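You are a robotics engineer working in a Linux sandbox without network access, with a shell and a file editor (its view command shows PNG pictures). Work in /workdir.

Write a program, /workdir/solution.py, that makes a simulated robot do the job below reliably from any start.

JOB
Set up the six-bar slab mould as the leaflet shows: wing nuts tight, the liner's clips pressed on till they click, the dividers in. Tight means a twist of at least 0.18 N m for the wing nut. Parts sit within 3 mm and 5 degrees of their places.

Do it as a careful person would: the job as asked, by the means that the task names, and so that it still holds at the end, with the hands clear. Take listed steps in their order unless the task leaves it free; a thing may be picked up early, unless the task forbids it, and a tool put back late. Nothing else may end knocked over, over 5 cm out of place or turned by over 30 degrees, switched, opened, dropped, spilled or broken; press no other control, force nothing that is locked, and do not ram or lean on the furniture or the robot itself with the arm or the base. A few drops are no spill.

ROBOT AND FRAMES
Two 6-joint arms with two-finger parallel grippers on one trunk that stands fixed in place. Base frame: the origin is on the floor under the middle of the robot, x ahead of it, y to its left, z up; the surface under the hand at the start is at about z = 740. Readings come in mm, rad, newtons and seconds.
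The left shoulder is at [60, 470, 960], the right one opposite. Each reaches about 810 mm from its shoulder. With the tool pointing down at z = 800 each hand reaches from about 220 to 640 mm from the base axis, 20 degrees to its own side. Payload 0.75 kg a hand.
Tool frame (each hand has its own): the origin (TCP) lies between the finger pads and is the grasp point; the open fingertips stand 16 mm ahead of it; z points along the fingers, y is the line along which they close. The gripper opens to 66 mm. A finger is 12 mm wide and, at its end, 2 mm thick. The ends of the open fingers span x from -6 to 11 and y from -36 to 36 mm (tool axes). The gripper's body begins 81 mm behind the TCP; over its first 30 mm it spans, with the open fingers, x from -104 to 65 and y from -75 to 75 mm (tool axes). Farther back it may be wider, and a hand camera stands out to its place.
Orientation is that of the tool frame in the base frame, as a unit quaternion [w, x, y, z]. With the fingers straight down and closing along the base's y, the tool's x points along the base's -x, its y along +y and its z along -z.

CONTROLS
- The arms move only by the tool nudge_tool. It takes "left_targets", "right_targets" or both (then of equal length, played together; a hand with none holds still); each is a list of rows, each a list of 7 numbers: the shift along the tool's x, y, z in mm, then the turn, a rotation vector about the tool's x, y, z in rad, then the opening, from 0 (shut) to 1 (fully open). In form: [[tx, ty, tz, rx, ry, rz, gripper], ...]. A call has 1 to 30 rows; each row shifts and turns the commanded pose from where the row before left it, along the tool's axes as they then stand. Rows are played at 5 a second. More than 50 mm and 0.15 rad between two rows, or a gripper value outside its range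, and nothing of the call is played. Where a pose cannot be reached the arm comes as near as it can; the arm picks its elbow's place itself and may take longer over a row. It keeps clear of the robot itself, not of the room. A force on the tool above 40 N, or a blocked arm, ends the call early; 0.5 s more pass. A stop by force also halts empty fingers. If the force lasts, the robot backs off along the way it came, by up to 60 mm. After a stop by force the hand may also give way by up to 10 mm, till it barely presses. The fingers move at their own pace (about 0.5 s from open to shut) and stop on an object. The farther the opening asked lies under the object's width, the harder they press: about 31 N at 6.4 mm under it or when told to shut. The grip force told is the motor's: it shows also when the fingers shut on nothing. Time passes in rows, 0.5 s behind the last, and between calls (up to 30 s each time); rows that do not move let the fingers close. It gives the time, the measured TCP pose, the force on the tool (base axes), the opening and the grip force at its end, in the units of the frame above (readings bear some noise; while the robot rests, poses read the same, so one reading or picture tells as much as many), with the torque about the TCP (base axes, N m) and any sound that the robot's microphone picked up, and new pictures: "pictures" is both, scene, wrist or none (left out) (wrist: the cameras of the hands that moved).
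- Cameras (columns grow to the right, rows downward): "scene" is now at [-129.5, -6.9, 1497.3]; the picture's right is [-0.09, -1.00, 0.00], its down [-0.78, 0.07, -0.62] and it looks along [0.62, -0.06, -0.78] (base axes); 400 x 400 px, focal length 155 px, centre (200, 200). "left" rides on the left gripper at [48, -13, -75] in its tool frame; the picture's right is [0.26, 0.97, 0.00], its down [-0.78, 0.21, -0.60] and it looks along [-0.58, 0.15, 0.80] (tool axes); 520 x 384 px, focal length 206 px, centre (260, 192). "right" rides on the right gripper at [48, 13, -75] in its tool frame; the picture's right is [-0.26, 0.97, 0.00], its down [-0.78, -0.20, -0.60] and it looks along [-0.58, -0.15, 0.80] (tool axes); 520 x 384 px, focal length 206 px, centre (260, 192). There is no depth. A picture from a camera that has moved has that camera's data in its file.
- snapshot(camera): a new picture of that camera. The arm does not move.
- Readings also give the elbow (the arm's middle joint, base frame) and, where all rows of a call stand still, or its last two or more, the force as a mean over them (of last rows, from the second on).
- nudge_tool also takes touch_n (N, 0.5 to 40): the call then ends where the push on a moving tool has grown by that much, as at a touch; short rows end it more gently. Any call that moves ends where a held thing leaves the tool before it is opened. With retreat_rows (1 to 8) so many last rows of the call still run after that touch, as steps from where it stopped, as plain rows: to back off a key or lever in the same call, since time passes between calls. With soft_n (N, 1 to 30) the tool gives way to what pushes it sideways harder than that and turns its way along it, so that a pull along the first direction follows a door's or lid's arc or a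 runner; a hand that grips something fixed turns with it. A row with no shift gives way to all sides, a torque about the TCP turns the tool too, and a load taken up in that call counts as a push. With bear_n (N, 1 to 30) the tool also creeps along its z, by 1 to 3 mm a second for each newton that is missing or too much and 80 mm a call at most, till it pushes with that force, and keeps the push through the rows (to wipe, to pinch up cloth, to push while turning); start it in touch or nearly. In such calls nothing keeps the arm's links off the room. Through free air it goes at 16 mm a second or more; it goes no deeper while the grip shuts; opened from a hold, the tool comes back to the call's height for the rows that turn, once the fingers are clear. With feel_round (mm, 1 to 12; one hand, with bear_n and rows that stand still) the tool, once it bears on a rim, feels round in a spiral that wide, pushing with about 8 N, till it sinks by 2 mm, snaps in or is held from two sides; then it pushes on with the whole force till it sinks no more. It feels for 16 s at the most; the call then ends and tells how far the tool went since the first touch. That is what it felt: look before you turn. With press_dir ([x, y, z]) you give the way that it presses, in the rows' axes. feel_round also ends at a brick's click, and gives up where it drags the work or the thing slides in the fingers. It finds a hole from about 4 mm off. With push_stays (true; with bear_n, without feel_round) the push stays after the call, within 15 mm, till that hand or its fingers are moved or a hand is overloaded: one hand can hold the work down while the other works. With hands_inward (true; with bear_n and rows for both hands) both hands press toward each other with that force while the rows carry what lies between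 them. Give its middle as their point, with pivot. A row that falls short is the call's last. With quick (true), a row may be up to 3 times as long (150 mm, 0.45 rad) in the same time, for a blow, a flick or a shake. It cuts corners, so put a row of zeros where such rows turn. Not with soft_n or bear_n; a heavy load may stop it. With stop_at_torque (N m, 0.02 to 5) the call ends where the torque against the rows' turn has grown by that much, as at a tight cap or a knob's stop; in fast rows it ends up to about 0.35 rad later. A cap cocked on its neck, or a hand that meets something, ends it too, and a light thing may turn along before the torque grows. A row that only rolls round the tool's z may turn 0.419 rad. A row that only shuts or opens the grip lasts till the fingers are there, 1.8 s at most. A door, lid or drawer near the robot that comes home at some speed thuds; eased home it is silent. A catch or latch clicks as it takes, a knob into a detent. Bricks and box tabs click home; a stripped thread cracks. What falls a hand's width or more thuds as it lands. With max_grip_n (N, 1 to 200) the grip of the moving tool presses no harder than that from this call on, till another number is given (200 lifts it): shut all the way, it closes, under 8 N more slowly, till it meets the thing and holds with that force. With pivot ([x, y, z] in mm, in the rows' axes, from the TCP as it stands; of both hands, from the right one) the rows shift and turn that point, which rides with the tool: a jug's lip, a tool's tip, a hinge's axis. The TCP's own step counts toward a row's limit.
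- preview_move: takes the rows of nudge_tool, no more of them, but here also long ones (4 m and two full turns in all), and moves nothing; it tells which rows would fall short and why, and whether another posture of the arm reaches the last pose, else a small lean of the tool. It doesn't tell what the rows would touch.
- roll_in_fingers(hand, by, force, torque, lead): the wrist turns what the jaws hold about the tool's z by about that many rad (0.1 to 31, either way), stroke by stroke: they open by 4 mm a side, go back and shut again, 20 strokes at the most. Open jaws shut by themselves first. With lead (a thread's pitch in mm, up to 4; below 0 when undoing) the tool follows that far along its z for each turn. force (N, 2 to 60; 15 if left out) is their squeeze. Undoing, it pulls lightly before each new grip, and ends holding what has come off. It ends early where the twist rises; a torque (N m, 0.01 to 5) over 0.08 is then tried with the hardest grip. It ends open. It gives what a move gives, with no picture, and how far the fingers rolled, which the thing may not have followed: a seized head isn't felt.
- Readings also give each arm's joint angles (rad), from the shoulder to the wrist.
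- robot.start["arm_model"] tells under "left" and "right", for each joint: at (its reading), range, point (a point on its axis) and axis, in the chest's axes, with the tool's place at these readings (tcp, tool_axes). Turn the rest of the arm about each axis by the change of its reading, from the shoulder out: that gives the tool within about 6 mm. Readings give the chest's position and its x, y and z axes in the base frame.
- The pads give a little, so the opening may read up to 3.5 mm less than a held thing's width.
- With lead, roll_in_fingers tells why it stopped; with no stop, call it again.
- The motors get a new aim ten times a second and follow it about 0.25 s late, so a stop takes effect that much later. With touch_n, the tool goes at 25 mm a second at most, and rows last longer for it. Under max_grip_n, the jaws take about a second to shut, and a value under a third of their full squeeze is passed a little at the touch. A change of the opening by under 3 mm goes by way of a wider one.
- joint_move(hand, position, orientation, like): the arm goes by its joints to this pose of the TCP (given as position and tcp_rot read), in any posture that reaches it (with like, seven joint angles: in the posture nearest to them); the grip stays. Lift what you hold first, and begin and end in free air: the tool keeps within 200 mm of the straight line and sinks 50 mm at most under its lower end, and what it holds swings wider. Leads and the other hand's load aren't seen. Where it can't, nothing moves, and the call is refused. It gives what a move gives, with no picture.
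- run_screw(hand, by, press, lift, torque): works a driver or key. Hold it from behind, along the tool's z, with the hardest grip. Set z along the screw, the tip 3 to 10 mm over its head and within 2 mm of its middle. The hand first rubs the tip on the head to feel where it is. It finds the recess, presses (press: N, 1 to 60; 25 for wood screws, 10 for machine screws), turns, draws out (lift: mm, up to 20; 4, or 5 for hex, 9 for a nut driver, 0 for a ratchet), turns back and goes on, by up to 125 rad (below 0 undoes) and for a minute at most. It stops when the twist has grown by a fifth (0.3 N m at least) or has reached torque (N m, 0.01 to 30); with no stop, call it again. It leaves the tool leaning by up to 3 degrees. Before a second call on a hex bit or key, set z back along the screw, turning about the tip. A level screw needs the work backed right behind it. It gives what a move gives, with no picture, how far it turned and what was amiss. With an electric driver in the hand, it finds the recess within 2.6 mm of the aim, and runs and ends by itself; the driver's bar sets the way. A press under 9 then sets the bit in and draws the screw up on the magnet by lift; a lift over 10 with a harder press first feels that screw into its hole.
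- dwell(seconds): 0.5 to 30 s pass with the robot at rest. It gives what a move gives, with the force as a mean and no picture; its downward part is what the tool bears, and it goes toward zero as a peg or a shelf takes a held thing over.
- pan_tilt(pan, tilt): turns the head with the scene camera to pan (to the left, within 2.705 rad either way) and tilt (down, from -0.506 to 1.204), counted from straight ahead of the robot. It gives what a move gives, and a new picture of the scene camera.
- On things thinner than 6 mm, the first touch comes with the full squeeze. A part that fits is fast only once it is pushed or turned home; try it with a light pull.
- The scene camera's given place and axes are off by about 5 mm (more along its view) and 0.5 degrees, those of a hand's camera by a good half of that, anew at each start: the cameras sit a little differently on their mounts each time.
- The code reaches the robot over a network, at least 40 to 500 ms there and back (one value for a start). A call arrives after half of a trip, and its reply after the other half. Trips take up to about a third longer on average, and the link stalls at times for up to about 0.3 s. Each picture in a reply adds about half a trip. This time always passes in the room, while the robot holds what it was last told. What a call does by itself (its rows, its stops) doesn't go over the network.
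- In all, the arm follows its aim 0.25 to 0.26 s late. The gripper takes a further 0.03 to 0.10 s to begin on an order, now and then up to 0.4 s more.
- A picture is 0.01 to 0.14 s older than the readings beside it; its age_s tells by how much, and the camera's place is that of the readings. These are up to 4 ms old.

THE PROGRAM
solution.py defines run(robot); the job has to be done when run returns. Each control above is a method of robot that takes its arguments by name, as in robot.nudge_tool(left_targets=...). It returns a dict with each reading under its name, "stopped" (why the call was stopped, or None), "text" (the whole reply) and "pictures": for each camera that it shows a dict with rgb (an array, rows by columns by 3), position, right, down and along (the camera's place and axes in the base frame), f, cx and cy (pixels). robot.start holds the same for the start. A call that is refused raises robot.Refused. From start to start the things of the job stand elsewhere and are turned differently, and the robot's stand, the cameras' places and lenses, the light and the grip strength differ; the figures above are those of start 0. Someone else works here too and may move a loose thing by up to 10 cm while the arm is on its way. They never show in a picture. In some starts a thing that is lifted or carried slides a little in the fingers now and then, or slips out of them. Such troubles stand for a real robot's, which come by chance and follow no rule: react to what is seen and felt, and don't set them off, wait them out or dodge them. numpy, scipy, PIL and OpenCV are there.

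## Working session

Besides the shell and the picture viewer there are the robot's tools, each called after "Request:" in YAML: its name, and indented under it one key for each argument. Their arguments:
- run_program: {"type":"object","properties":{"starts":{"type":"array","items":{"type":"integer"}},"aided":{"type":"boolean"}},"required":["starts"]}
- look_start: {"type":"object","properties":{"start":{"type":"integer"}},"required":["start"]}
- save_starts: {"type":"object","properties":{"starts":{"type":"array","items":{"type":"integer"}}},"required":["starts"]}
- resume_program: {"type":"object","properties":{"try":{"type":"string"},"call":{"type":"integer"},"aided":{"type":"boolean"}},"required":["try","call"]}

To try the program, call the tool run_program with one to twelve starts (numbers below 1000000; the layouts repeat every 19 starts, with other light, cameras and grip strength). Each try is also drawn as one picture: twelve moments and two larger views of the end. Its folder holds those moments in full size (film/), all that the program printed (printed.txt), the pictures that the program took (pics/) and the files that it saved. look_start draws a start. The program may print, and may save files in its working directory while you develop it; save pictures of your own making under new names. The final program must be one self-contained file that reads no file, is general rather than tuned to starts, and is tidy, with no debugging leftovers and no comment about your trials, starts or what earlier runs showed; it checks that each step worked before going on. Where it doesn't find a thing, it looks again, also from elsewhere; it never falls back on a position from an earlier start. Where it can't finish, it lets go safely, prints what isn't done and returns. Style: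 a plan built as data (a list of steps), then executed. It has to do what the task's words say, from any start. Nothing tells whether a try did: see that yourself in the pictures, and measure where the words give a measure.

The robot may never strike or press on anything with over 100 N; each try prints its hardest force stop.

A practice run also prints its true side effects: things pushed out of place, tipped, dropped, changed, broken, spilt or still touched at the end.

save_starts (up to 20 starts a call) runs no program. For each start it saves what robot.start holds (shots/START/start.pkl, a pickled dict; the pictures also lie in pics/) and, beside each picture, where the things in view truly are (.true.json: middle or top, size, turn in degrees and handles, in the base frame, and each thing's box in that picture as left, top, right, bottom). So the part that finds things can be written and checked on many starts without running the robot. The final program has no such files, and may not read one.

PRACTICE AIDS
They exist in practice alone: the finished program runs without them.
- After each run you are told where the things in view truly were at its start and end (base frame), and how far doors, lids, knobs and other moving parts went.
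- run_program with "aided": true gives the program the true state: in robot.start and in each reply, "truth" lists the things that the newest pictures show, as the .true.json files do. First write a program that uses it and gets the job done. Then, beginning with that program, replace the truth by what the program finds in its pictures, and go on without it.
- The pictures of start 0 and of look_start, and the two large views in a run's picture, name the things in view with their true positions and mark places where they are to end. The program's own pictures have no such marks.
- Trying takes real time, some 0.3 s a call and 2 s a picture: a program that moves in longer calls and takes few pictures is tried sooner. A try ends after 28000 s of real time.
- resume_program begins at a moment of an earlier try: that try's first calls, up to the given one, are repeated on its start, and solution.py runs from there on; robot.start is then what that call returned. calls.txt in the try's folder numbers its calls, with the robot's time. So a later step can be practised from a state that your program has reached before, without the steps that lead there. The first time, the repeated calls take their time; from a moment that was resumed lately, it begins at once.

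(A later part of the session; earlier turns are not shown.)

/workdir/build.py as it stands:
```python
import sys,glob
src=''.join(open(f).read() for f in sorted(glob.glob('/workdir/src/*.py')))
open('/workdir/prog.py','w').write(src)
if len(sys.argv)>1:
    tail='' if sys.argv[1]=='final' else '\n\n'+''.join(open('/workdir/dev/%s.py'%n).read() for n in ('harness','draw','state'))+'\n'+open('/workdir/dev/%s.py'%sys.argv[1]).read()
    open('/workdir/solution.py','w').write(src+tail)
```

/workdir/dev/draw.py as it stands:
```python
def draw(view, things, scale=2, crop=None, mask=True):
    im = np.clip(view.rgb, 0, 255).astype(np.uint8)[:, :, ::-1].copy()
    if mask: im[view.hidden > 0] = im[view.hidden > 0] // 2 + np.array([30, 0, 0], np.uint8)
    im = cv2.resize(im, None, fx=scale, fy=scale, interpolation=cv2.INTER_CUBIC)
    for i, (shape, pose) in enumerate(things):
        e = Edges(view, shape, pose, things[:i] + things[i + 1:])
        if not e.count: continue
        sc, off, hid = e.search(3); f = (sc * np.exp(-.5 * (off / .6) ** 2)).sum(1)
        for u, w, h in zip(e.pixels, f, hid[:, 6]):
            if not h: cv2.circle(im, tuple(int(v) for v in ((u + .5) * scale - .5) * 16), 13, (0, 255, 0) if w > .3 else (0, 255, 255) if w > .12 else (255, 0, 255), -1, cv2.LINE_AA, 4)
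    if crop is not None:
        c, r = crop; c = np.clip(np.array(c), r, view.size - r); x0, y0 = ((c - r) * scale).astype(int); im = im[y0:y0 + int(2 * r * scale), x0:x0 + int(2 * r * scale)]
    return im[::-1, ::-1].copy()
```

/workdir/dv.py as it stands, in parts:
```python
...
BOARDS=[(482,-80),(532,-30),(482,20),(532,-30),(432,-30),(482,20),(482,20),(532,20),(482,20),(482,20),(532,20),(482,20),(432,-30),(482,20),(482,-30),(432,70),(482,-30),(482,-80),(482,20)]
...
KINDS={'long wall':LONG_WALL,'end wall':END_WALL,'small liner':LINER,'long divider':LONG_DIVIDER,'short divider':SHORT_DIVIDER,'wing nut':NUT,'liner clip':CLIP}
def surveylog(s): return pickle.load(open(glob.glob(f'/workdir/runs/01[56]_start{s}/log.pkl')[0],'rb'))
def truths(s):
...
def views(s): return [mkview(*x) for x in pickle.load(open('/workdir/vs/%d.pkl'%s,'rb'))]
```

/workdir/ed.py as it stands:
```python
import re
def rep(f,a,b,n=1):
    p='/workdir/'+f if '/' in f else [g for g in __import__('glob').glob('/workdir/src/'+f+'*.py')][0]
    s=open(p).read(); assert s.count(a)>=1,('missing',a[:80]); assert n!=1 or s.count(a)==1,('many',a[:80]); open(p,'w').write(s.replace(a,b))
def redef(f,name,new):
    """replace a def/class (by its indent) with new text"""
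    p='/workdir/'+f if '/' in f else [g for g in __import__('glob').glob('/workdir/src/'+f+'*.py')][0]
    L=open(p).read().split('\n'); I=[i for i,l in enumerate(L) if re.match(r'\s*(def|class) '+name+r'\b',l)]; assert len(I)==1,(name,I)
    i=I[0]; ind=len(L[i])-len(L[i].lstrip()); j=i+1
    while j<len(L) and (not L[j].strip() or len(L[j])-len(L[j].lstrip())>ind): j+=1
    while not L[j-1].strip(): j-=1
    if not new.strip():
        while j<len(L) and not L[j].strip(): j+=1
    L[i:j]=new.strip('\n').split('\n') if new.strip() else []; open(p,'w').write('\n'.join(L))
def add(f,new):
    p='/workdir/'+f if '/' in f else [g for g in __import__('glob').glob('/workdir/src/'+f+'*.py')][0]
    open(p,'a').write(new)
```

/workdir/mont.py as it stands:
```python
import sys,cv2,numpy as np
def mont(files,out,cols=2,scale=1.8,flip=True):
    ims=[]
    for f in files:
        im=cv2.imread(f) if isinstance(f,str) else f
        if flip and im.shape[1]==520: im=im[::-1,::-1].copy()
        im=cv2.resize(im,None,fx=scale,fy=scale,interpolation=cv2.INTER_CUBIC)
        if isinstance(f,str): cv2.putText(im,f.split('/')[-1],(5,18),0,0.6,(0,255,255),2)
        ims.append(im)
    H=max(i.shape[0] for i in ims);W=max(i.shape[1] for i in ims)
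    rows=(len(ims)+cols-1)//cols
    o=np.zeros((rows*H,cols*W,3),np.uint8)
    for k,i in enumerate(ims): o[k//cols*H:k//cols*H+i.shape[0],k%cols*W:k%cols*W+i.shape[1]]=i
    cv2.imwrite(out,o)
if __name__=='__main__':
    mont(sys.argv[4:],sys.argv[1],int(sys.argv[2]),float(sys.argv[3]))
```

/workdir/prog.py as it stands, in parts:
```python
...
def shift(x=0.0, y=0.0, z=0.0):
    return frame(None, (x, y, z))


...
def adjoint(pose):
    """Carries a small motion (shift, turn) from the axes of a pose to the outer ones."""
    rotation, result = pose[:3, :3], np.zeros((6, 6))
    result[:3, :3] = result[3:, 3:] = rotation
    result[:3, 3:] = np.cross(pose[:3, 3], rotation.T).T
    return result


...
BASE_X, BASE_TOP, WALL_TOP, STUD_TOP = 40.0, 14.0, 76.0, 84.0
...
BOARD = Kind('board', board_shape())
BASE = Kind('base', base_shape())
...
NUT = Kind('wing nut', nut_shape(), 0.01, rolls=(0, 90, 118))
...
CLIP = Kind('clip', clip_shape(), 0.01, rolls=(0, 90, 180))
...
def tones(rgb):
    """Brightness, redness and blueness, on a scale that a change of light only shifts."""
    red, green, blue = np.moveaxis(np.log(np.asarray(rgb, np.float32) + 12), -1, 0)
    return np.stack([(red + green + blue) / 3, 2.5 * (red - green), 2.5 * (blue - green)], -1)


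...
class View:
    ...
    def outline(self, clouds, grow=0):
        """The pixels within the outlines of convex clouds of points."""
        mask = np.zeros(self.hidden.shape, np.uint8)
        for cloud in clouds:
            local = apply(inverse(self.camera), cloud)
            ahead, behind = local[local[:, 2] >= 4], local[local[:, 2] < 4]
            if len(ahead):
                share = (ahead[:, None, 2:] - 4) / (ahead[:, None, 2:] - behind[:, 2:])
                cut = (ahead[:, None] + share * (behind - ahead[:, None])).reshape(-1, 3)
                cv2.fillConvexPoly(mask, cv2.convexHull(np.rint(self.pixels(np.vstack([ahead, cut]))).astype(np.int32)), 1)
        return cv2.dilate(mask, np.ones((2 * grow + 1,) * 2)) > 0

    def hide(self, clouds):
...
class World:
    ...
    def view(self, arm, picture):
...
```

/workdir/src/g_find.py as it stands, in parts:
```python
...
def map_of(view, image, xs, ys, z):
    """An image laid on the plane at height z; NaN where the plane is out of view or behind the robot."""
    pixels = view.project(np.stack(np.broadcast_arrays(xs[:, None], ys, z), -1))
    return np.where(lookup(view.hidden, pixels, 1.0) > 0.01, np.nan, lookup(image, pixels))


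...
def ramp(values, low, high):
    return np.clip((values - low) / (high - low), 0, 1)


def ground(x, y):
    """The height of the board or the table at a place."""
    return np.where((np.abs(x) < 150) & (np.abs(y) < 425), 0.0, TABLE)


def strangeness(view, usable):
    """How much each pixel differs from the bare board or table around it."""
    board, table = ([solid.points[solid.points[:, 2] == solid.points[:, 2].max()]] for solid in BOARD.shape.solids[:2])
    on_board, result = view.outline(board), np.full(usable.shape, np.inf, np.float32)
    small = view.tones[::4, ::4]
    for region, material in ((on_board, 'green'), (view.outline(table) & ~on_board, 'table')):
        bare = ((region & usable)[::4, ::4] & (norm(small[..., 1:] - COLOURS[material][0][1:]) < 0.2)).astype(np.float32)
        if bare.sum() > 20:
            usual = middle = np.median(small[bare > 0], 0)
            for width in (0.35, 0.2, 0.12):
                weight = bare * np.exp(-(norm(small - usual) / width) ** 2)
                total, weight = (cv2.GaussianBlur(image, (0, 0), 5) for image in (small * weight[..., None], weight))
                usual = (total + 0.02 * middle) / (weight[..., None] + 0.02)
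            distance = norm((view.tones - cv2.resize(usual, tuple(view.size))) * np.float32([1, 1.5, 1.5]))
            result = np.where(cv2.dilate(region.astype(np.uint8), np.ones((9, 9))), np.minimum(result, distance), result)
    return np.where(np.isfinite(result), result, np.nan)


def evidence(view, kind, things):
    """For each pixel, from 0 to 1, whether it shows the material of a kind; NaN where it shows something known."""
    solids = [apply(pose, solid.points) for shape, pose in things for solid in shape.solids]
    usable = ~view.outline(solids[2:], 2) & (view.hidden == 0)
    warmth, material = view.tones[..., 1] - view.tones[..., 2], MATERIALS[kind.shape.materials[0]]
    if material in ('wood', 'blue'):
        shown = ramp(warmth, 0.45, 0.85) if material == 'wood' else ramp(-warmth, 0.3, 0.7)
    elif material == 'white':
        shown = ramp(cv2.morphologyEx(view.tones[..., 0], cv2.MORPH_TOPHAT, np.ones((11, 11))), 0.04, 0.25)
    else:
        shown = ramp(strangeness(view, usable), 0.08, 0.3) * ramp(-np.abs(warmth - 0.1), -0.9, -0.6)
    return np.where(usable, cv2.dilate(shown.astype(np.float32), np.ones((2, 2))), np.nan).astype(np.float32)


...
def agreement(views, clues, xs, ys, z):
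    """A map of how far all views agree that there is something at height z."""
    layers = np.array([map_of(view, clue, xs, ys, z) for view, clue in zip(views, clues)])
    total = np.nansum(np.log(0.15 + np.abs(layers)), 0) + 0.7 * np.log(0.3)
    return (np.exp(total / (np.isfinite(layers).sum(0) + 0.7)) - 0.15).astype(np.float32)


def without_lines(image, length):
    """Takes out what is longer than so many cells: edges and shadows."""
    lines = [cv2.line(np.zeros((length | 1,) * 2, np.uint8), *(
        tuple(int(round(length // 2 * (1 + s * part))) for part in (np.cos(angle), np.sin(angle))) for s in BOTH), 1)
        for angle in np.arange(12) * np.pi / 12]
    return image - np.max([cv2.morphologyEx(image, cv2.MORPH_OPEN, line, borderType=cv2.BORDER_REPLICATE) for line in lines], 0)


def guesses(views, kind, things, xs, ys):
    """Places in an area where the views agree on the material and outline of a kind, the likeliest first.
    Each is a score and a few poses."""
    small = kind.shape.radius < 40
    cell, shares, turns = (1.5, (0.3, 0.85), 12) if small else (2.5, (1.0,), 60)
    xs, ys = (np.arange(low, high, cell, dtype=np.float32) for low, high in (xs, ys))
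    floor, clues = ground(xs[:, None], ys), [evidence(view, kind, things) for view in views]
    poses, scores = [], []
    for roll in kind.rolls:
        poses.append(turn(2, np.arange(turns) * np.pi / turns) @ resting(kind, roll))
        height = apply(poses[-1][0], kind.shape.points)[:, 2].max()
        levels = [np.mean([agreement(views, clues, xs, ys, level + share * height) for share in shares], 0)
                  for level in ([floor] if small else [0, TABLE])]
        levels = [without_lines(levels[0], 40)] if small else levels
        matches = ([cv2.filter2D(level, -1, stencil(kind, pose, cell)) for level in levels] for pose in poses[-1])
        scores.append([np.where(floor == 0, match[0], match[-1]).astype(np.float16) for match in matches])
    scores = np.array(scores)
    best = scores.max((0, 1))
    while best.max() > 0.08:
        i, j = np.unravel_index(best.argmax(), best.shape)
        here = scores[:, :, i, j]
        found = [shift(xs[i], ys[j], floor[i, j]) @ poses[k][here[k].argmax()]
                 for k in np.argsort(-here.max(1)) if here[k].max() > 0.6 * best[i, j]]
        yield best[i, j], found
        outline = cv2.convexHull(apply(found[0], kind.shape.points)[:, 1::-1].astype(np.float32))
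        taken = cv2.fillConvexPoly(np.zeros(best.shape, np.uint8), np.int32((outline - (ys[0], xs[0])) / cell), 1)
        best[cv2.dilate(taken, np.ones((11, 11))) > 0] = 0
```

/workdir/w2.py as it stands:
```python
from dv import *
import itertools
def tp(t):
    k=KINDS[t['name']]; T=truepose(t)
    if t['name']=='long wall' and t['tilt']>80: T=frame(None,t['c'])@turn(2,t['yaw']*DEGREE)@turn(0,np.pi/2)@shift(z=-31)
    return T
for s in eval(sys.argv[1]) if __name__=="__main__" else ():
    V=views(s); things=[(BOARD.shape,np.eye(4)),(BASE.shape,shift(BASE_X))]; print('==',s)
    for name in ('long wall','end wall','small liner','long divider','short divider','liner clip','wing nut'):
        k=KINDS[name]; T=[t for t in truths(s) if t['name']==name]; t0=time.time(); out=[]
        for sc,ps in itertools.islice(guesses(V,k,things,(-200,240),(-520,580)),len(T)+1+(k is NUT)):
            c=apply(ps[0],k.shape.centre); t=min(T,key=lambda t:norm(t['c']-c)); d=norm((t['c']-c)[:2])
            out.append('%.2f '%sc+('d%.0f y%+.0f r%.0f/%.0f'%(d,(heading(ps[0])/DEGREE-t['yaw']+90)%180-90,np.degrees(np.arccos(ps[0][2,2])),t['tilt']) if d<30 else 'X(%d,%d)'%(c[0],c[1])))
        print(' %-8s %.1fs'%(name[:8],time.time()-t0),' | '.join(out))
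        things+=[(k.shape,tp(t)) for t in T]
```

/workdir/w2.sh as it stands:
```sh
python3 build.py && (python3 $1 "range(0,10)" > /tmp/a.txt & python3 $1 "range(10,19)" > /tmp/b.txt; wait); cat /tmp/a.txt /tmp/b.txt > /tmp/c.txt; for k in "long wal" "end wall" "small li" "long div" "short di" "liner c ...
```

```bash
cd /workdir && python3 - <<'E'
from ed import *
rep('g_',"    return np.where(np.isfinite(result), result, np.nan)\n","    return result\n")
rep('g_','''        shown = ramp(strangeness(view, usable), 0.08, 0.3) * ramp(-np.abs(warmth - 0.1), -0.9, -0.6)
''','''        strange = strangeness(view, usable)
        shown = ramp(strange, 0.08, 0.3) * ramp(-np.abs(warmth - 0.1), -0.9, -0.6)
        usable &= np.isfinite(strange)
''')
rep('g_',"np.abs(layers)","layers")
E
bash w2.sh w2.py
```

```text
long wal
 0  .51 d2 | .50 d11 y-1 | .31 X(237,447)
 1  .52 d0 | .41 d4 y+2 | .28 X(82,370)
 2  .47 d3 | .44 d0 | .34 d23 r90/0
 3  .56 d4 r90/95 | .54 d0 | .24 X(82,372)
 4  .43 d0 | .38 X(-2,285) | .34 X(-200,270)
 5  .42 d0 | .28 d4 r90/0 | .24 X(45,310)
 6  .52 d2 y+1 | .45 d2 y-1 | .28 d21 y+4 r90/0
 7  .45 d2 | .42 d0 | .25 X(80,370)
 8  .35 d0 | .34 d2 | .26 X(45,370)
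 9  .33 d2 | .30 d0 | .24 d28 y-15 r90/0
10  .34 d2 | .32 d5 | .27 X(50,370)
11  .38 d0 | .30 d2 | .25 d26 y-15 r90/0
12  .42 d0 | .38 d0 | .23 X(50,370)
13  .34 d0 | .33 d5 | .26 X(42,372)
14  .43 d0 | .30 d0 | .24 X(45,372)
15  .47 d2 | .45 d0 | .29 X(-200,195)
16  .36 d3 y+1 | .33 d2 y-3 r90/0 | .25 X(85,370)
17  .47 d0 | .40 d2 | .26 X(150,370)
18  .34 d0 | .32 d5 | .25 X(70,370)
end wall
 0  .60 d2 | .58 d2 | .27 X(190,160)
 1  .61 d0 | .59 d2 | .35 X(237,-155)
 2  .54 d4 | .52 d2 | .27 d20 y-3 r90/0
 3  .54 d0 | .50 d4 y+3 | .27 X(225,-145)
 4  .61 d2 | .37 X(237,-120) | .34 d18 r90/0
 5  .53 d2 | .50 d0 | .30 X(237,577)
 6  .59 d0 | .51 d2 | .33 X(225,5)
 7  .58 d0 | .52 d4 | .32 X(235,-125)
 8  .58 d0 | .53 d2 | .42 X(230,-60)
 9  .55 d0 | .47 d4 | .31 X(55,-155)
10  .58 d2 | .52 d4 | .31 X(237,15)
11  .54 d2 | .38 d0 | .29 X(235,577)
12  .56 d0 | .40 d2 | .32 X(237,-10)
13  .60 d0 | .52 d4 | .42 X(232,27)
14  .56 d2 | .46 d0 | .28 X(237,97)
15  .62 d0 | .57 d2 | .30 d20 r90/0
16  .64 d0 | .43 d0 | .29 X(212,142)
17  .63 d2 | .51 d0 | .29 X(230,-212)
18  .59 d0 | .48 d2 | .26 X(237,-107)
small li
 0  .46 d2 | .14 X(67,-252)
 1  .39 d1 y+1 | .11 X(227,130)
 2  .41 d1 y+1 | .11 X(27,-302)
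 3  .43 d1 | .12 X(55,-232)
 4  .32 d2 y+1 | .12 X(-12,-332)
 5  .32 d1 y+1 | .11 X(107,-255)
 6  .32 d2 y-1 | .11 X(210,37)
 7  .42 d0 y-1 | .12 X(57,-262)
 8  .35 d1 | .14 X(57,-230)
 9  .42 d1 y+1 | .19 X(-65,-265)
10  .34 d0 | .11 X(107,-187)
11  .45 d1 y+1 | .14 X(-42,-357)
12  .37 d1 | .11 X(40,-462)
13  .30 d1 y-2 | .11 X(-32,-292)
14  .43 d1 y+1 | .10 X(-97,-302)
15  .35 d1 | .12 X(237,-45)
16  .39 d1 y-1 | .15 X(217,-512)
17  .35 d1 y+1 | .11 X(142,-187)
18  .30 d0 y-1 | .11 X(112,-187)
long div
 0  .55 d0 | .46 X(-125,-302)
 1  .60 d0 | .45 X(-125,-302)
 2  .64 d0 | .46 X(-125,-307)
 3  .61 d0 | .43 X(-125,-320)
 4  .58 d0 | .45 X(-125,-307)
 5  .64 d0 | .43 X(-125,-295)
 6  .64 d0 | .42 X(-125,-307)
 7  .69 d0 | .47 X(-80,-290)
 8  .64 d0 | .47 X(-125,-292)
 9  .51 d0 | .37 X(-80,-300)
10  .55 d0 | .41 X(-125,-287)
11  .61 d0 | .40 X(-80,-307)
12  .54 d0 | .46 X(-80,-305)
13  .64 d0 | .42 X(-125,-295)
14  .57 d0 | .49 X(-125,-310)
15  .57 d0 | .48 X(-80,-295)
16  .60 d0 | .45 X(-125,-310)
17  .60 d2 | .42 X(-80,-305)
18  .65 d0 | .42 X(-125,-310)
short di
 0  .69 d0 | .61 d0 | .25 X(-125,-227)
 1  .66 d0 | .62 d0 | .25 X(-80,-375)
 2  .68 d0 | .58 d0 | .27 X(-80,-375)
 3  .65 d0 | .58 d0 | .24 X(-80,-375)
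 4  .66 d0 | .55 d2 | .26 X(-125,-375)
 5  .63 d0 | .61 d0 | .25 X(-80,-375)
 6  .62 d0 | .59 d0 | .26 X(-80,-375)
 7  .68 d0 | .61 d0 | .28 X(-80,-375)
 8  .69 d0 | .69 d0 | .28 X(195,77)
 9  .55 d0 | .49 d0 | .25 X(-80,-375)
10  .59 d0 | .54 d0 | .25 X(-125,-227)
11  .58 d0 | .53 d0 | .24 X(-80,-375)
12  .67 d0 | .64 d0 | .26 X(-80,-375)
13  .61 d0 | .60 d0 | .26 X(-80,-375)
14  .71 d0 | .64 d0 | .27 X(-80,-375)
15  .70 d0 | .57 d0 | .28 X(-80,-375)
16  .66 d0 | .61 d0 | .25 X(-80,-375)
17  .61 d0 | .60 d0 | .23 X(-82,-375)
18  .63 d0 | .57 d0 | .26 X(-80,-375)
liner cl
 0  .38 d1 y-82 r90/0 | .38 d2 y+5 r90/17 | .34 d7 y-87 r90/0 | .30 X(-200,245) | .26 d0 y+70 r90/19
 1  .43 d4 y+6 r90/17 | .41 d2 y-88 r90/17 | .34 d2 y-83 r90/17 | .31 d1 y-5 r90/0 | .23 X(-101,-310)
 2  .41 d2 y-88 r90/0 | .33 d2 y+6 r90/0 | .27 X(-101,-310) | .26 d0 y+2 r90/0 | .25 X(-125,44)
 3  .57 d1 y+11 r90/0 | .43 d2 y-4 r90/17 | .40 d2 r90/0 | .33 d2 y+9 | .28 X(-74,344)
 4  .62 d1 y+3 r90/0 | .38 d2 r90/17 | .33 d1 y-10 r90/0 | .30 d0 y+1 r180/0 | .25 X(-38,-290)
 5  .50 d1 y+6 r90/0 | .27 X(59,504) | .22 X(-5,426) | .21 X(-101,-310) | .21 X(-38,-361)
 6  .47 d2 y-90 r90/17 | .46 d2 y-4 r90/0 | .32 d1 y-2 r90/0 | .29 X(-78,356) | .22 X(-101,-310)
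 7  .59 d1 y+3 r90/0 | .41 d1 y+15 r90/17 | .25 X(-57,-296) | .21 X(50,500) | .21 X(-168,356)
 8  .52 d1 y+2 r90/0 | .48 d1 y-5 r90/0 | .45 d1 y+4 r90/0 | .38 d2 y-89 r90/17 | .26 X(-59,-365)
 9  .51 d1 y+2 r90/0 | .41 d0 r90/21 | .39 d1 y-3 r90/0 | .27 X(95,477) | .27 X(-44,356)
10  .53 d1 y-2 r90/0 | .52 d0 y-82 r90/0 | .41 d0 y-9 | .27 X(-101,437) | .23 d15 y-62
11  .55 d1 y+1 r90/0 | .39 d2 y+3 r90/0 | .29 X(-96,329) | .21 X(-54,410) | .20 d29 y-89 r180/0
12  .50 d0 y+1 r90/0 | .38 d1 y+88 r90/0 | .28 X(-39,354) | .26 d1 y+4 | .26 X(49,425)
13  .61 d1 y-83 r90/0 | .43 d2 y-7 r90/17 | .27 X(-158,480) | .23 X(-56,434) | .22 d27 y+7 r180/0
14  .51 d0 y-2 r90/0 | .48 d0 y+1 r90/0 | .40 d2 y+16 r90/17 | .26 X(-120,330) | .21 X(-39,-292)
15  .50 d1 r90/0 | .45 d1 y+89 r90/0 | .43 d2 y+6 r90/0 | .32 d2 y-82 r90/0 | .27 X(-105,117)
16  .53 d1 y-2 r90/0 | .40 d3 y-75 r90/0 | .37 d0 y+4 r90/0 | .30 d3 y+7 r90/17 | .22 d28 y+88 r180/0
17  .48 d3 y+6 r90/17 | .28 X(-90,368) | .27 X(-146,317) | .27 d2 y+69 r90/0 | .23 X(-30,-368)
18  .43 d1 y+85 r90/0 | .27 X(40,522) | .25 X(79,437) | .23 X(17,435) | .21 X(-101,-310)
wing nut
 0  .47 d4 y-2 r90/0 | .46 d0 y+4 | .39 X(-24,-304) | .38 X(-26,-229) | .38 X(-24,-368) | .37 X(-128,342)
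 1  .52 d1 | .49 d1 y+4 | .45 X(-24,-307) | .44 X(-24,-371) | .40 X(-116,-292) | .39 X(-69,-292)
 2  .61 d1 y-1 | .39 X(-23,-233) | .38 d2 y+7 | .37 X(-69,-293) | .37 X(-114,-307) | .36 X(-26,-301)
 3  .65 d1 y-1 | .49 d0 y-4 | .45 d1 y+7 | .42 X(-24,-305) | .39 X(-38,269) | .38 X(-24,-370)
 4  .51 d2 y-1 r0/44 | .45 d1 | .43 X(-24,-301) | .41 X(-23,-233) | .35 d3 y-10 r90/0 | .34 X(-68,-293)
 5  .53 d2 | .46 X(-24,-371) | .45 d2 y-13 r90/0 | .43 d1 | .42 X(-26,-307) | .42 X(-53,315)
 6  .59 d2 | .50 d1 y+3 r0/22 | .47 d1 y-7 | .41 X(-24,-371) | .40 X(13,-289) | .39 d2 y-6
 7  .52 d0 y-1 | .51 d5 y+6 | .42 X(-57,-361) | .42 X(-24,-307) | .40 X(-66,-290) | .37 X(-24,-233)
 8  .46 d1 y-4 | .44 X(-24,-233) | .44 X(-62,-362) | .42 X(-24,-308) | .42 X(-68,-292) | .33 X(-26,-368)
 9  .61 d1 | .58 d0 | .51 d4 y+2 r0/118 | .45 d5 y-12 | .40 X(-24,-227) | .39 X(-23,-371)
10  .60 d0 y+6 | .49 d2 y-19 r90/90 | .41 X(-23,-299) | .40 X(-24,-232) | .39 X(-165,-325) | .38 d2 y-5 r118/0
11  .59 d1 y-2 r90/0 | .50 d1 y+10 | .42 d0 y-8 | .41 d1 y+3 | .39 X(-23,-307) | .39 X(-21,-367)
12  .60 d0 y+10 | .54 d2 y+2 | .50 d1 y-2 r90/0 | .46 d2 y-4 r118/0 | .44 X(-23,-233) | .34 X(-24,-305)
13  .50 d1 y+9 | .45 d1 y+6 | .40 X(-24,-368) | .38 X(-26,-307) | .36 X(-69,-293) | .35 X(-114,-308)
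14  .58 d2 | .57 d1 y-4 | .39 d3 y-2 | .37 X(-24,-371) | .36 X(-26,-302) | .35 X(-107,-358)
15  .65 d1 y+5 | .46 d1 y+7 | .46 X(-23,-235) | .45 X(-68,-293) | .44 d4 y+6 | .38 d1 y-4
16  .44 d1 | .41 X(-24,-371) | .41 d2 y-2 r90/0 | .40 X(-26,-305) | .38 d3 y-17 r90/0 | .37 X(-24,-233)
17  .61 d2 y+4 | .47 d2 y-3 | .44 d4 y-18 r90/0 | .43 d1 y+4 | .40 X(-21,-373) | .34 X(-113,-292)
18  .48 d3 y-2 r118/0 | .39 d5 y+45 r0/90 | .38 d4 y-23 r90/90 | .38 X(-23,-235) | .37 X(-69,-293) | .35 d0 y+3
```

```bash
cd /workdir && cat > w3.py <<'E'
from dv import *
from w2 import tp
out=[]
for s in eval(sys.argv[1]):
  V=views(s); things=[(BOARD.shape,np.eye(4)),(BASE.shape,shift(BASE_X))]+[(KINDS[t['name']].shape,tp(t)) for t in truths(s) if t['name'] in KINDS and KINDS[t['name']] not in (CLIP,NUT)]
  xs,ys=np.arange(-230.,-70,1.5),np.arange(-400.,500,1.5); floor=ground(xs[:,None],ys); k=CLIP
  clues=[evidence(v,k,things) for v in V]; A=[agreement(V,clues,xs,ys,floor+share*29)[::-1,::-1] for share in (.3,.85)]
  M=np.array([[map_of(v,v.rgb[...,c].copy(),xs,ys,18) for c in range(3)] for v in V]); m=np.nan_to_num(np.nanmean(M,0)).transpose(1,2,0)[::-1,::-1,::-1]
  g=lambda a:a[...,None].repeat(3,2)*255
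  out.append(np.vstack([np.hstack([g(A[0]),g(A[1])]),np.hstack([g(without_lines((A[0]+A[1])/2,40)),m])]))
cv2.imwrite('v/m.png',np.clip(np.vstack(out),0,255).astype(np.uint8))
E
python3 w3.py "(5,13,17,18)" 2>/dev/null; python3 -c "
from dv import *
for s in (4,6):
  for t in truths(s):
    if 'wall' in t['name']: print(s,t['name'],t['c'],t['yaw'],t['tilt'])
  start,log,_=surveylog(s); prev=set()
  for i,r in enumerate([start]+[r for _,_,r in log]):
    cur={(t['name'],*np.round(np.array(t['centre'])-[*BOARDS[s],749])) for t in r.get('truth') or [] if 'wall' in t['name']}
    if cur-prev: print(i,r['time'],cur-prev)
    prev|=cur
"
```

```text
4 long wall [  0. 195.  31.] 0.0 0
4 end wall [ 70. 310.  31.] 0.0 0
4 long wall [-58. 271.  31.] 3.0 0
4 end wall [ 70. 370.  31.] 0.0 0
0 0.0 {('end wall', np.float64(70.0), np.float64(310.0), np.float64(31.0)), ('end wall', np.float64(70.0), np.float64(370.0), np.float64(31.0)), ('long wall', np.float64(-58.0), np.float64(271.0), np.float64(31.0)), ('long wall', np.float64(0.0), np.float64(195.0), np.float64(31.0))}
6 long wall [ 10. 258.  31.] -2.0 0
6 end wall [ 70. 310.  31.] 0.0 0
6 long wall [ 21. 474.  22.] 2.0 0
6 end wall [ 70. 370.  31.] 0.0 0
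0 0.0 {('end wall', np.float64(70.0), np.float64(310.0), np.float64(31.0)), ('long wall', np.float64(21.0), np.float64(474.0), np.float64(22.0)), ('end wall', np.float64(70.0), np.float64(370.0), np.float64(31.0)), ('long wall', np.float64(10.0), np.float64(258.0), np.float64(31.0))}
```

View /workdir/v/m.png

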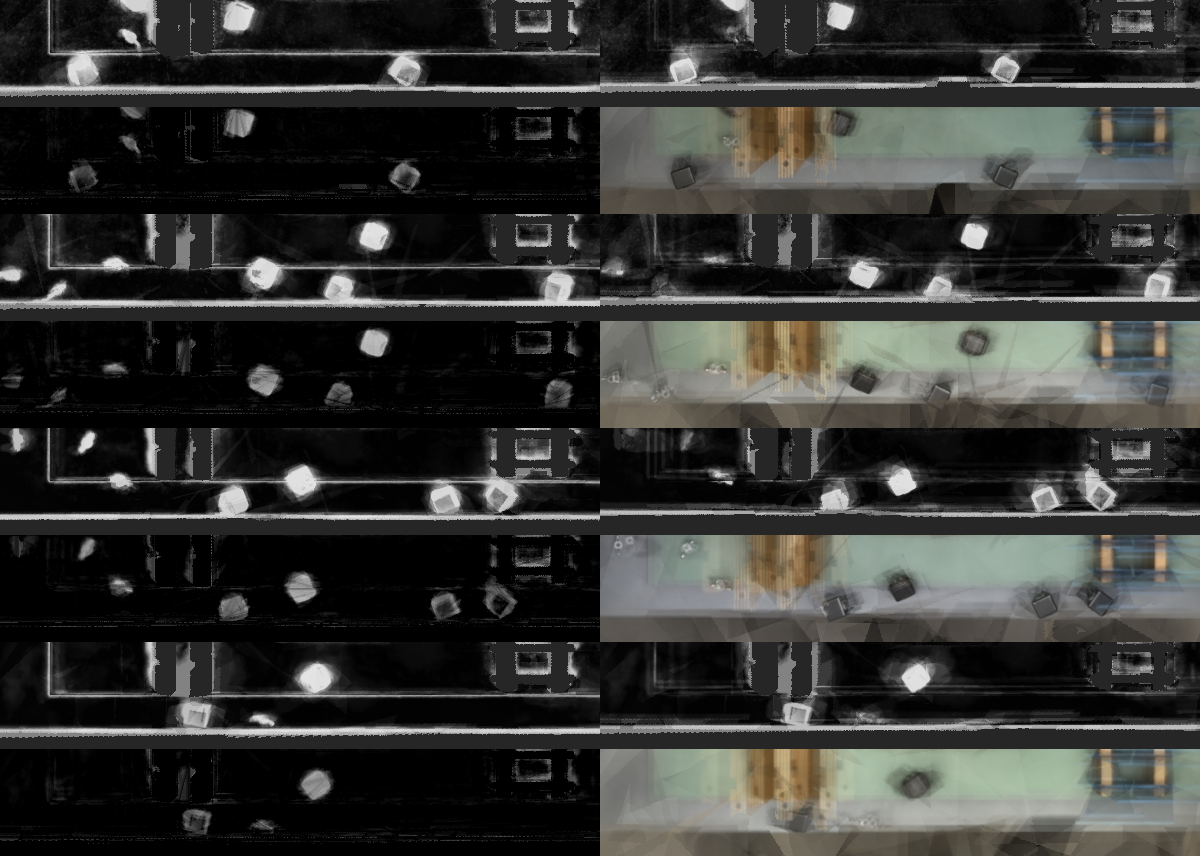

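```bash
cd /workdir && python3 - <<'E'
from ed import *
redef('g_','without_lines','''
def without_lines(image, length):
    """Takes out lines along the board's axes that are so many cells long: edges and shadows."""
    return image - np.maximum(*(ndimage.grey_opening(image, size) for size in ((1, length), (length, 1))))
''')
rep('g_',"without_lines(levels[0], 40)","without_lines(levels[0], 55)")
rep('g_','''    if material in ('wood', 'blue'):
        shown = ramp(warmth, 0.45, 0.85) if material == 'wood' else ramp(-warmth, 0.3, 0.7)
''','''    if material == 'wood':
        shown = ramp(warmth, 0.45, 0.85) * (0.3 + 0.7 * ramp(view.tones[..., 0] - np.median(view.tones[..., 0]), -0.35, 0))
    elif material == 'blue':
        shown = ramp(-warmth, 0.3, 0.7)
''')
E
bash w2.sh w2.py | awk '/^small li/,/^liner cl/ {if ($0 !~ /^liner cl/) next} {print}'
```

```text
long wal
 0  .52 d0 | .52 d1 y-1 | .29 X(237,445)
 1  .56 d0 | .48 d2 y-1 | .28 X(87,370)
 2  .50 d3 | .49 d0 | .31 d23 r90/0
 3  .57 d0 | .55 d4 r90/95 | .25 X(60,370)
 4  .43 d0 | .40 d2 | .24 X(-200,195)
 5  .53 d0 | .38 d0 | .24 X(70,367)
 6  .54 d2 y+1 | .51 d2 y-1 | .25 d21 y+4 r90/0
 7  .57 d0 | .53 d0 | .26 X(45,367)
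 8  .50 d0 | .44 d0 | .26 X(45,370)
 9  .51 d0 | .44 d0 | .24 X(42,372)
10  .47 d0 | .40 d0 | .26 X(47,370)
11  .55 d0 | .45 d0 | .22 X(45,367)
12  .54 d0 | .50 d0 | .24 X(87,370)
13  .46 d0 | .38 d0 | .26 X(42,370)
14  .56 d0 | .44 d0 | .25 X(-200,252)
15  .58 d0 | .55 d0 | .29 X(-200,195)
16  .49 d3 y+1 | .36 d2 | .26 X(77,370)
17  .55 d0 | .52 d0 | .26 X(75,370)
18  .50 d0 | .41 d2 | .26 X(65,370)
end wall
 0  .63 d0 | .63 d2 | .25 X(190,25)
 1  .64 d2 | .64 d0 | .33 X(237,-155)
 2  .57 d2 | .55 d2 | .23 X(237,-57)
 3  .61 d0 | .55 d2 | .25 X(225,-145)
 4  .61 d2 | .39 d0 | .37 X(235,-120)
 5  .56 d0 | .52 d0 | .23 X(237,-182)
 6  .60 d0 | .54 d2 | .32 X(227,5)
 7  .60 d0 | .56 d2 | .31 X(232,-127)
 8  .59 d0 | .58 d0 | .41 X(230,-60)
 9  .61 d0 | .50 d0 | .27 X(57,-155)
10  .57 d2 | .55 d2 | .30 X(237,15)
11  .57 d0 | .43 d0 | .20 X(-17,370)
12  .58 d0 | .45 d2 | .31 X(237,-7)
13  .62 d0 | .52 d4 | .40 X(232,27)
14  .58 d2 | .50 d0 | .24 X(237,97)
15  .63 d0 | .54 d2 | .29 X(220,-80)
16  .66 d0 | .47 d0 | .26 X(212,142)
17  .66 d2 | .56 d0 | .26 X(190,-200)
18  .61 d0 | .51 d2 | .22 X(237,-107)
liner cl
 0  .40 d7 y-52 | .39 X(-200,245) | .38 d11 y-87 | .37 d3 y+5 r90/17 | .27 X(-80,458)
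 1  .49 d4 y-9 r90/17 | .47 d2 y-5 r90/0 | .45 d2 y-88 r90/17 | .35 d6 y-8 r90/17 | .26 X(-32,458)
 2  .42 d2 y-88 r90/0 | .39 d6 y+5 | .37 d4 y+6 r90/0 | .32 d2 y+77 r180/0 | .27 X(-101,-310)
 3  .60 d1 y+11 r90/0 | .49 d2 r90/0 | .46 d2 y-4 r90/17 | .34 d0 y+9 | .31 X(-74,342)
 4  .65 d1 y+3 r90/0 | .40 d4 r90/17 | .39 d3 y+80 r90/0 | .35 d0 y+1 r180/0 | .29 X(49,513)
 5  .52 d1 y+6 r90/0 | .46 d4 y+7 r90/0 | .30 d0 y-81 r180/0 | .27 X(-5,425) | .27 X(59,504)
 6  .52 d0 y-4 r90/0 | .49 d2 y-15 r90/17 | .34 d1 y-2 r90/0 | .29 X(-78,356) | .28 X(-12,413)
 7  .63 d1 y+3 r90/0 | .42 d1 y+15 r90/17 | .28 X(-57,-287) | .25 X(10,405) | .24 X(-56,-313)
 8  .53 d1 y-5 r90/0 | .52 d1 y-88 r90/0 | .47 d3 y+1 r90/17 | .47 d1 y+4 r90/0 | .29 X(-57,-289)
 9  .53 d1 y+2 r90/0 | .42 d1 y+87 r90/0 | .41 d2 r90/21 | .29 d1 y-90 r180/0 | .29 X(-162,312)
10  .56 d0 y-82 r90/0 | .55 d1 y-2 r90/0 | .38 d2 y-9 | .33 X(-101,437) | .31 d19 y-62
11  .60 d1 y+1 r90/0 | .44 d5 y+78 r90/0 | .31 d8 y-13 | .30 X(-98,329) | .27 d2 y+84 r180/0
12  .56 d0 y+1 r90/0 | .41 d4 y+13 r90/0 | .31 d11 y+24 | .29 X(-39,354) | .27 X(49,425)
13  .60 d1 y-83 r90/0 | .47 d2 y-7 r90/17 | .31 X(-158,482) | .31 d5 y-64 r90/0 | .29 d1 r180/0
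14  .54 d2 y-2 r90/0 | .52 d2 y+1 r90/0 | .50 d2 y+16 r90/17 | .35 d4 y+64 r90/0 | .28 X(-120,333)
15  .54 d1 r90/0 | .49 d1 y+89 r90/0 | .48 d2 y+6 r90/0 | .35 d2 y-82 r90/0 | .29 X(-105,117)
16  .58 d1 y-2 r90/0 | .42 d3 y-75 r90/0 | .42 d12 y-86 | .41 d6 y-83 r90/17 | .32 X(239,-121)
17  .52 d3 y-84 r90/17 | .32 d1 y+6 r180/0 | .29 X(-147,317) | .29 X(-90,368) | .27 d2 y+84 r90/0
18  .48 d1 y-5 r90/0 | .41 d5 y-9 | .36 d9 y+43 | .29 X(-198,107) | .28 X(17,435)
wing nut
 0  .54 d2 y+6 | .54 d0 y+4 | .51 d4 y-2 r90/0 | .46 d4 y+1 | .42 X(-128,344) | .39 X(-24,-304)
 1  .56 d1 | .50 d1 y+4 | .45 d1 y+2 | .45 X(-24,-371) | .44 X(-24,-307) | .40 d1 y-1 r90/0
 2  .62 d1 y-1 | .40 d2 y+7 | .39 X(-23,-233) | .36 X(-69,-293) | .36 X(-114,-307) | .35 X(-26,-301)
 3  .66 d1 y-1 | .56 d0 y-4 | .53 d2 y-6 | .49 d1 y+7 | .41 X(-24,-305) | .40 X(-159,-200)
 4  .53 d2 y-1 r0/44 | .44 d1 | .42 X(-24,-295) | .41 X(-23,-233) | .37 d2 y-10 r118/0 | .36 d5 y-10 r118/0
 5  .54 d2 | .46 X(-24,-371) | .46 d2 y-13 r90/0 | .44 X(-26,-307) | .42 X(-53,315) | .42 d3
 6  .62 d1 y+8 | .60 d2 | .55 d2 y+3 r0/22 | .46 X(13,-289) | .43 d2 y-6 r90/0 | .40 X(-24,-371)
 7  .55 d0 y-1 | .54 d2 y+3 | .54 d5 y+6 | .42 X(-57,-361) | .41 X(-24,-307) | .40 X(-66,-290)
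 8  .53 d0 | .48 d2 y-4 | .44 X(-24,-233) | .44 X(-60,-362) | .42 X(-66,-292) | .42 X(-24,-308)
 9  .61 d1 | .57 d0 | .55 d4 y-13 r0/118 | .45 d5 y-12 | .40 X(-24,-227) | .38 X(-23,-371)
10  .60 d0 y+6 | .55 d2 y-19 r90/90 | .43 X(-165,-325) | .41 X(-23,-299) | .40 X(-23,-233) | .40 d3 y-5 r90/0
11  .61 d1 y-2 r118/0 | .52 d1 y-5 | .48 d1 y-8 | .47 d0 y+3 | .39 X(-23,-307) | .39 X(-21,-367)
12  .61 d0 y+10 | .55 d2 y+2 | .51 d1 y-2 r90/0 | .49 d2 y-4 r90/0 | .44 X(-23,-233) | .36 X(-120,363)
13  .50 d3 y+9 r118/0 | .50 d2 y+6 | .46 d4 y+6 | .40 X(-23,-367) | .38 X(43,-373) | .38 d1 y+5
14  .61 d2 y-4 r118/0 | .56 d2 | .48 d3 y+3 | .40 d3 y-2 | .36 X(-24,-371) | .35 X(-26,-302)
15  .66 d1 y+5 | .51 d1 y-8 | .49 d4 y-9 | .45 X(-23,-235) | .45 X(-68,-293) | .39 d1 y-4
16  .53 d3 | .47 d1 | .45 d2 y-2 r90/0 | .44 d2 y-17 r90/0 | .41 X(-24,-371) | .39 X(-26,-305)
17  .62 d2 y+4 | .47 d1 y+4 | .45 d0 y-18 | .44 d4 y-18 r90/0 | .41 X(-21,-373) | .35 X(-113,-292)
18  .54 d0 y+3 | .49 d3 y-2 r118/0 | .45 d6 y+30 r0/90 | .43 d4 y-23 r90/90 | .41 X(239,-230) | .38 X(-23,-235)
```

```bash
cd /workdir && python3 - <<'E'
from ed import *
rep('c_','''        return cv2.dilate(mask, np.ones((2 * grow + 1,) * 2)) > 0
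''','''        return (cv2.dilate if grow > 0 else cv2.erode)(mask, np.ones((2 * abs(grow) + 1,) * 2)) > 0
''')
rep('g_',"    return result\n\n\ndef evidence","    return np.where(view.outline(table, -4), result, np.inf)\n\n\ndef evidence")
rep('g_','''        usable &= np.isfinite(strange)
''','''        usable &= np.isfinite(strange)
        if material == 'black':
            shown = ndimage.grey_closing(shown * usable, 21)
''')
E
bash w2.sh w2.py | awk '/^liner cl/,0'
```

```text
liner cl
 0  .45 X(-200,246) | .40 d2 y+70 r90/19 | .38 d5 y-87 r90/0 | .29 d19 y+78 | .28 X(-129,-289)
 1  .42 d6 y+6 r90/17 | .39 d3 y+7 r90/17 | .37 d4 y-50 r90/0 | .32 d10 y+17 r0/17 | .27 X(-57,-286)
 2  .42 d4 y-13 r90/0 | .42 d10 y-10 | .39 X(-131,42) | .33 d8 y-43 r90/0 | .29 X(-128,-311)
 3  .47 d2 y-6 r90/0 | .45 d1 y-79 r90/0 | .43 d2 y-4 r90/17 | .39 d4 y+15 r90/0 | .31 X(-75,344)
 4  .54 d1 y+3 r90/0 | .47 d1 y+80 r90/0 | .43 d4 y-90 r90/17 | .39 d2 y+1 r90/0 | .30 X(49,513)
 5  .38 d7 y+24 r90/0 | .36 d1 y+6 r90/0 | .35 d6 y-20 r90/0 | .28 d10 y-23 | .26 X(-102,-311)
 6  .45 d0 y+11 r90/0 | .45 d3 y-15 r90/17 | .42 d4 y-8 r90/0 | .30 d1 y-17 r90/0 | .30 X(-80,357)
 7  .52 d1 y+3 r90/0 | .50 X(-164,356) | .46 d3 y-15 r90/17 | .44 d8 y+5 r90/0 | .39 d6 y+68 r90/0
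 8  .42 d1 y+85 r90/0 | .40 d5 y+1 r0/17 | .38 X(-200,227) | .35 d10 y-43 | .34 d12 y+19
 9  .50 d1 y+87 r90/0 | .48 d3 r90/21 | .42 d2 r90/0 | .39 d2 y+2 r90/0 | .37 X(-162,312)
10  .39 d1 y+83 r90/0 | .38 d3 y-2 r90/0 | .37 X(-101,437) | .37 d13 y+88 | .28 d17 y+66
11  .51 d1 y+1 r90/0 | .42 d9 y-6 r90/0 | .37 d8 y+63 | .34 d14 y-13 r90/0 | .32 X(-96,329)
12  .47 d0 y+1 r90/0 | .42 d3 y-86 r90/0 | .33 d8 y-81 | .29 X(49,419) | .29 X(-39,356)
13  .44 d8 y-90 r90/0 | .43 d1 y+7 r90/0 | .39 d13 y-79 | .37 d4 y-7 r90/17 | .26 d20 y-75 r180/0
14  .45 d2 y+16 r90/17 | .43 d9 y+79 r90/0 | .38 d0 y+13 r90/0 | .35 d0 y+1 r90/0 | .29 d17 y+64 r180/0
15  .40 d1 r90/0 | .38 d3 y+89 r90/0 | .31 d5 y-9 r90/0 | .29 X(-159,105) | .29 X(-105,117)
16  .45 d1 y-90 r90/0 | .40 d1 y-2 r90/0 | .37 d8 y-83 r90/17 | .35 d12 y-86 | .29 X(56,410)
17  .41 d11 y+69 r90/0 | .41 d3 y+6 r90/17 | .39 d3 y-11 r90/0 | .37 d4 y-9 r90/0 | .29 X(-104,-310)
18  .45 d3 y-4 | .39 d1 y-5 r90/0 | .34 d8 y+28 | .34 d7 y-9 r90/0 | .31 X(80,435)
wing nut
 0  .54 d2 y-9 | .54 d0 y+4 | .51 d4 y-2 r90/0 | .50 d5 y+16 | .42 X(-128,344) | .39 X(-24,-304)
 1  .56 d1 | .50 d1 y+4 | .48 d5 y+2 | .45 X(-24,-371) | .44 X(-24,-307) | .42 d7 y-16
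 2  .62 d1 y-1 | .40 d2 y+7 | .39 X(-23,-233) | .36 X(-69,-293) | .36 d2 y-12 r118/0 | .36 X(-114,-307)
 3  .66 d1 y-1 | .56 d0 y-4 | .53 d2 y-6 | .49 d1 y+7 | .41 X(-24,-305) | .40 X(-159,-200)
 4  .53 d2 y-1 r0/44 | .44 d1 | .42 X(-24,-295) | .41 X(-23,-233) | .37 d2 y-10 r118/0 | .36 d5 y-10 r118/0
 5  .54 d2 | .46 X(-24,-371) | .46 d2 y-13 r90/0 | .44 X(-26,-307) | .42 X(-53,315) | .42 d3
 6  .62 d1 y+8 | .60 d2 | .55 d2 y+3 r0/22 | .46 X(13,-289) | .43 d2 y-6 | .40 X(-24,-371)
 7  .56 d0 y-1 | .54 d2 y+3 | .54 d5 y+6 | .42 X(-57,-361) | .41 X(-24,-307) | .40 X(-66,-290)
 8  .55 d0 | .48 d2 y-4 | .44 X(-24,-233) | .44 X(-60,-362) | .42 X(-66,-292) | .42 X(-24,-308)
 9  .61 d1 | .57 d0 | .55 d4 y-13 r0/118 | .45 d5 y-12 | .40 X(-24,-227) | .38 X(-23,-371)
10  .60 d0 y+6 | .55 d2 y-19 r90/90 | .43 X(-165,-325) | .41 X(-23,-299) | .40 X(-23,-233) | .40 d3 y-5 r90/0
11  .61 d1 y-2 r118/0 | .52 d1 y-5 | .48 d1 y-8 | .47 d0 y+3 | .39 X(-23,-307) | .39 X(-21,-367)
12  .61 d0 y+10 | .55 d2 y+2 | .51 d1 y-2 r90/0 | .49 d2 y-4 r90/0 | .44 X(-23,-233) | .36 X(-120,363)
13  .51 d3 y+9 r118/0 | .50 d2 y+6 | .47 d6 y+6 | .40 X(-23,-367) | .38 X(43,-373) | .38 d1 y+5
14  .61 d2 y-4 r118/0 | .56 d2 | .50 d5 y+3 | .40 d3 y-2 | .36 X(-24,-371) | .35 X(-26,-302)
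15  .66 d1 y+5 | .51 d1 y-8 | .49 d4 y-9 | .45 X(-23,-235) | .45 X(-68,-293) | .39 d1 y-4
16  .53 d3 | .47 d1 | .45 d2 y-2 r90/0 | .44 d2 y-17 r90/0 | .41 X(-24,-371) | .39 X(-26,-305)
17  .62 d2 y+4 | .47 d1 y+4 | .45 d0 y-18 | .44 d4 y-18 r90/0 | .41 X(-21,-373) | .35 X(-113,-292)
18  .53 d0 y+3 | .49 d3 y-2 r118/0 | .45 d6 y+30 r0/90 | .43 d4 y-23 r90/90 | .41 X(239,-230) | .38 X(-23,-235)
```

```bash
cd /workdir && python3 - <<'E'
from ed import *
rep('g_','''        if material == 'black':
            shown = ndimage.grey_closing(shown * usable, 21)
''','')
E
bash w2.sh w2.py | awk '/^liner cl/,/^wing/'; python3 w3.py "(0,5,10,17)" 2>/dev/null; sed -i 's/,40)/,55)/' w3.py;  python3 w3.py "(0,5,10,17)" 2>/dev/null
```

```text
liner cl
 0  .46 X(-200,245) | .42 d2 y+70 r90/19 | .40 d7 y-52 | .38 d12 y-72 | .37 d3 y+5 r90/17
 1  .48 d4 y-9 r90/17 | .47 d2 y-5 r90/0 | .45 d2 y-88 r90/17 | .43 d2 y+7 r90/17 | .26 X(-32,458)
 2  .48 d3 y-13 r90/0 | .43 d8 y+5 | .42 d2 y-88 r90/0 | .37 d4 y+6 r90/0 | .27 X(-101,-310)
 3  .60 d1 y+11 r90/0 | .51 d2 y-81 r90/0 | .51 d2 y-4 r90/17 | .49 d2 r90/0 | .31 X(-74,342)
 4  .65 d1 y+3 r90/0 | .45 d2 y+75 r90/17 | .43 d3 y+80 r90/0 | .39 d2 y-89 r90/0 | .29 X(49,513)
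 5  .52 d1 y+6 r90/0 | .46 d4 y+7 r90/0 | .39 d7 y+10 r90/0 | .36 d4 y+69 r90/0 | .27 X(-5,425)
 6  .52 d0 y-4 r90/0 | .49 d2 y-15 r90/17 | .42 d6 y-53 | .34 d1 y-2 r90/0 | .29 X(-78,356)
 7  .63 d1 y+3 r90/0 | .49 d1 y+15 r90/17 | .40 d6 y+68 | .36 d10 y-85 | .30 X(-168,356)
 8  .53 d1 y-5 r90/0 | .52 d1 y-88 r90/0 | .48 d3 y+1 r90/17 | .47 d1 y+4 r90/0 | .37 X(-200,227)
 9  .56 d2 r90/21 | .53 d1 y+2 r90/0 | .49 d1 y+87 r90/0 | .42 d3 r90/0 | .33 X(-162,312)
10  .56 d0 y-82 r90/0 | .55 d1 y-2 r90/0 | .51 d2 y-9 r90/0 | .36 d16 y-62 | .33 X(-101,437)
11  .60 d1 y+1 r90/0 | .47 d6 y-6 | .44 d5 y+78 r90/0 | .34 d8 y-28 | .30 X(-98,329)
12  .56 d0 y+1 r90/0 | .43 d1 y+4 r90/0 | .41 d4 y+13 r90/0 | .39 d8 y-81 | .29 X(-39,354)
13  .60 d1 y-83 r90/0 | .48 d2 y-7 r90/17 | .43 d7 y-90 r90/0 | .40 d7 y-79 | .32 X(-158,482)
14  .54 d2 y-2 r90/0 | .52 d2 y+1 r90/0 | .50 d2 y+16 r90/17 | .47 d6 y+79 | .28 X(-120,333)
15  .54 d1 r90/0 | .49 d1 y+89 r90/0 | .48 d2 y+6 r90/0 | .35 d2 y-82 r90/0 | .29 X(-105,117)
16  .58 d1 y-2 r90/0 | .45 d3 y-75 r90/0 | .42 d12 y-86 | .40 d6 y-83 r90/17 | .32 X(239,-121)
17  .51 d3 y-84 r90/17 | .42 d5 y+84 | .33 d3 y-11 r90/0 | .30 d1 y-9 r180/0 | .29 X(-147,317)
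18  .48 d1 y-5 r90/0 | .41 d5 y-9 | .37 d3 y-4 | .36 d9 y+43 | .30 X(-200,105)
wing nut
```

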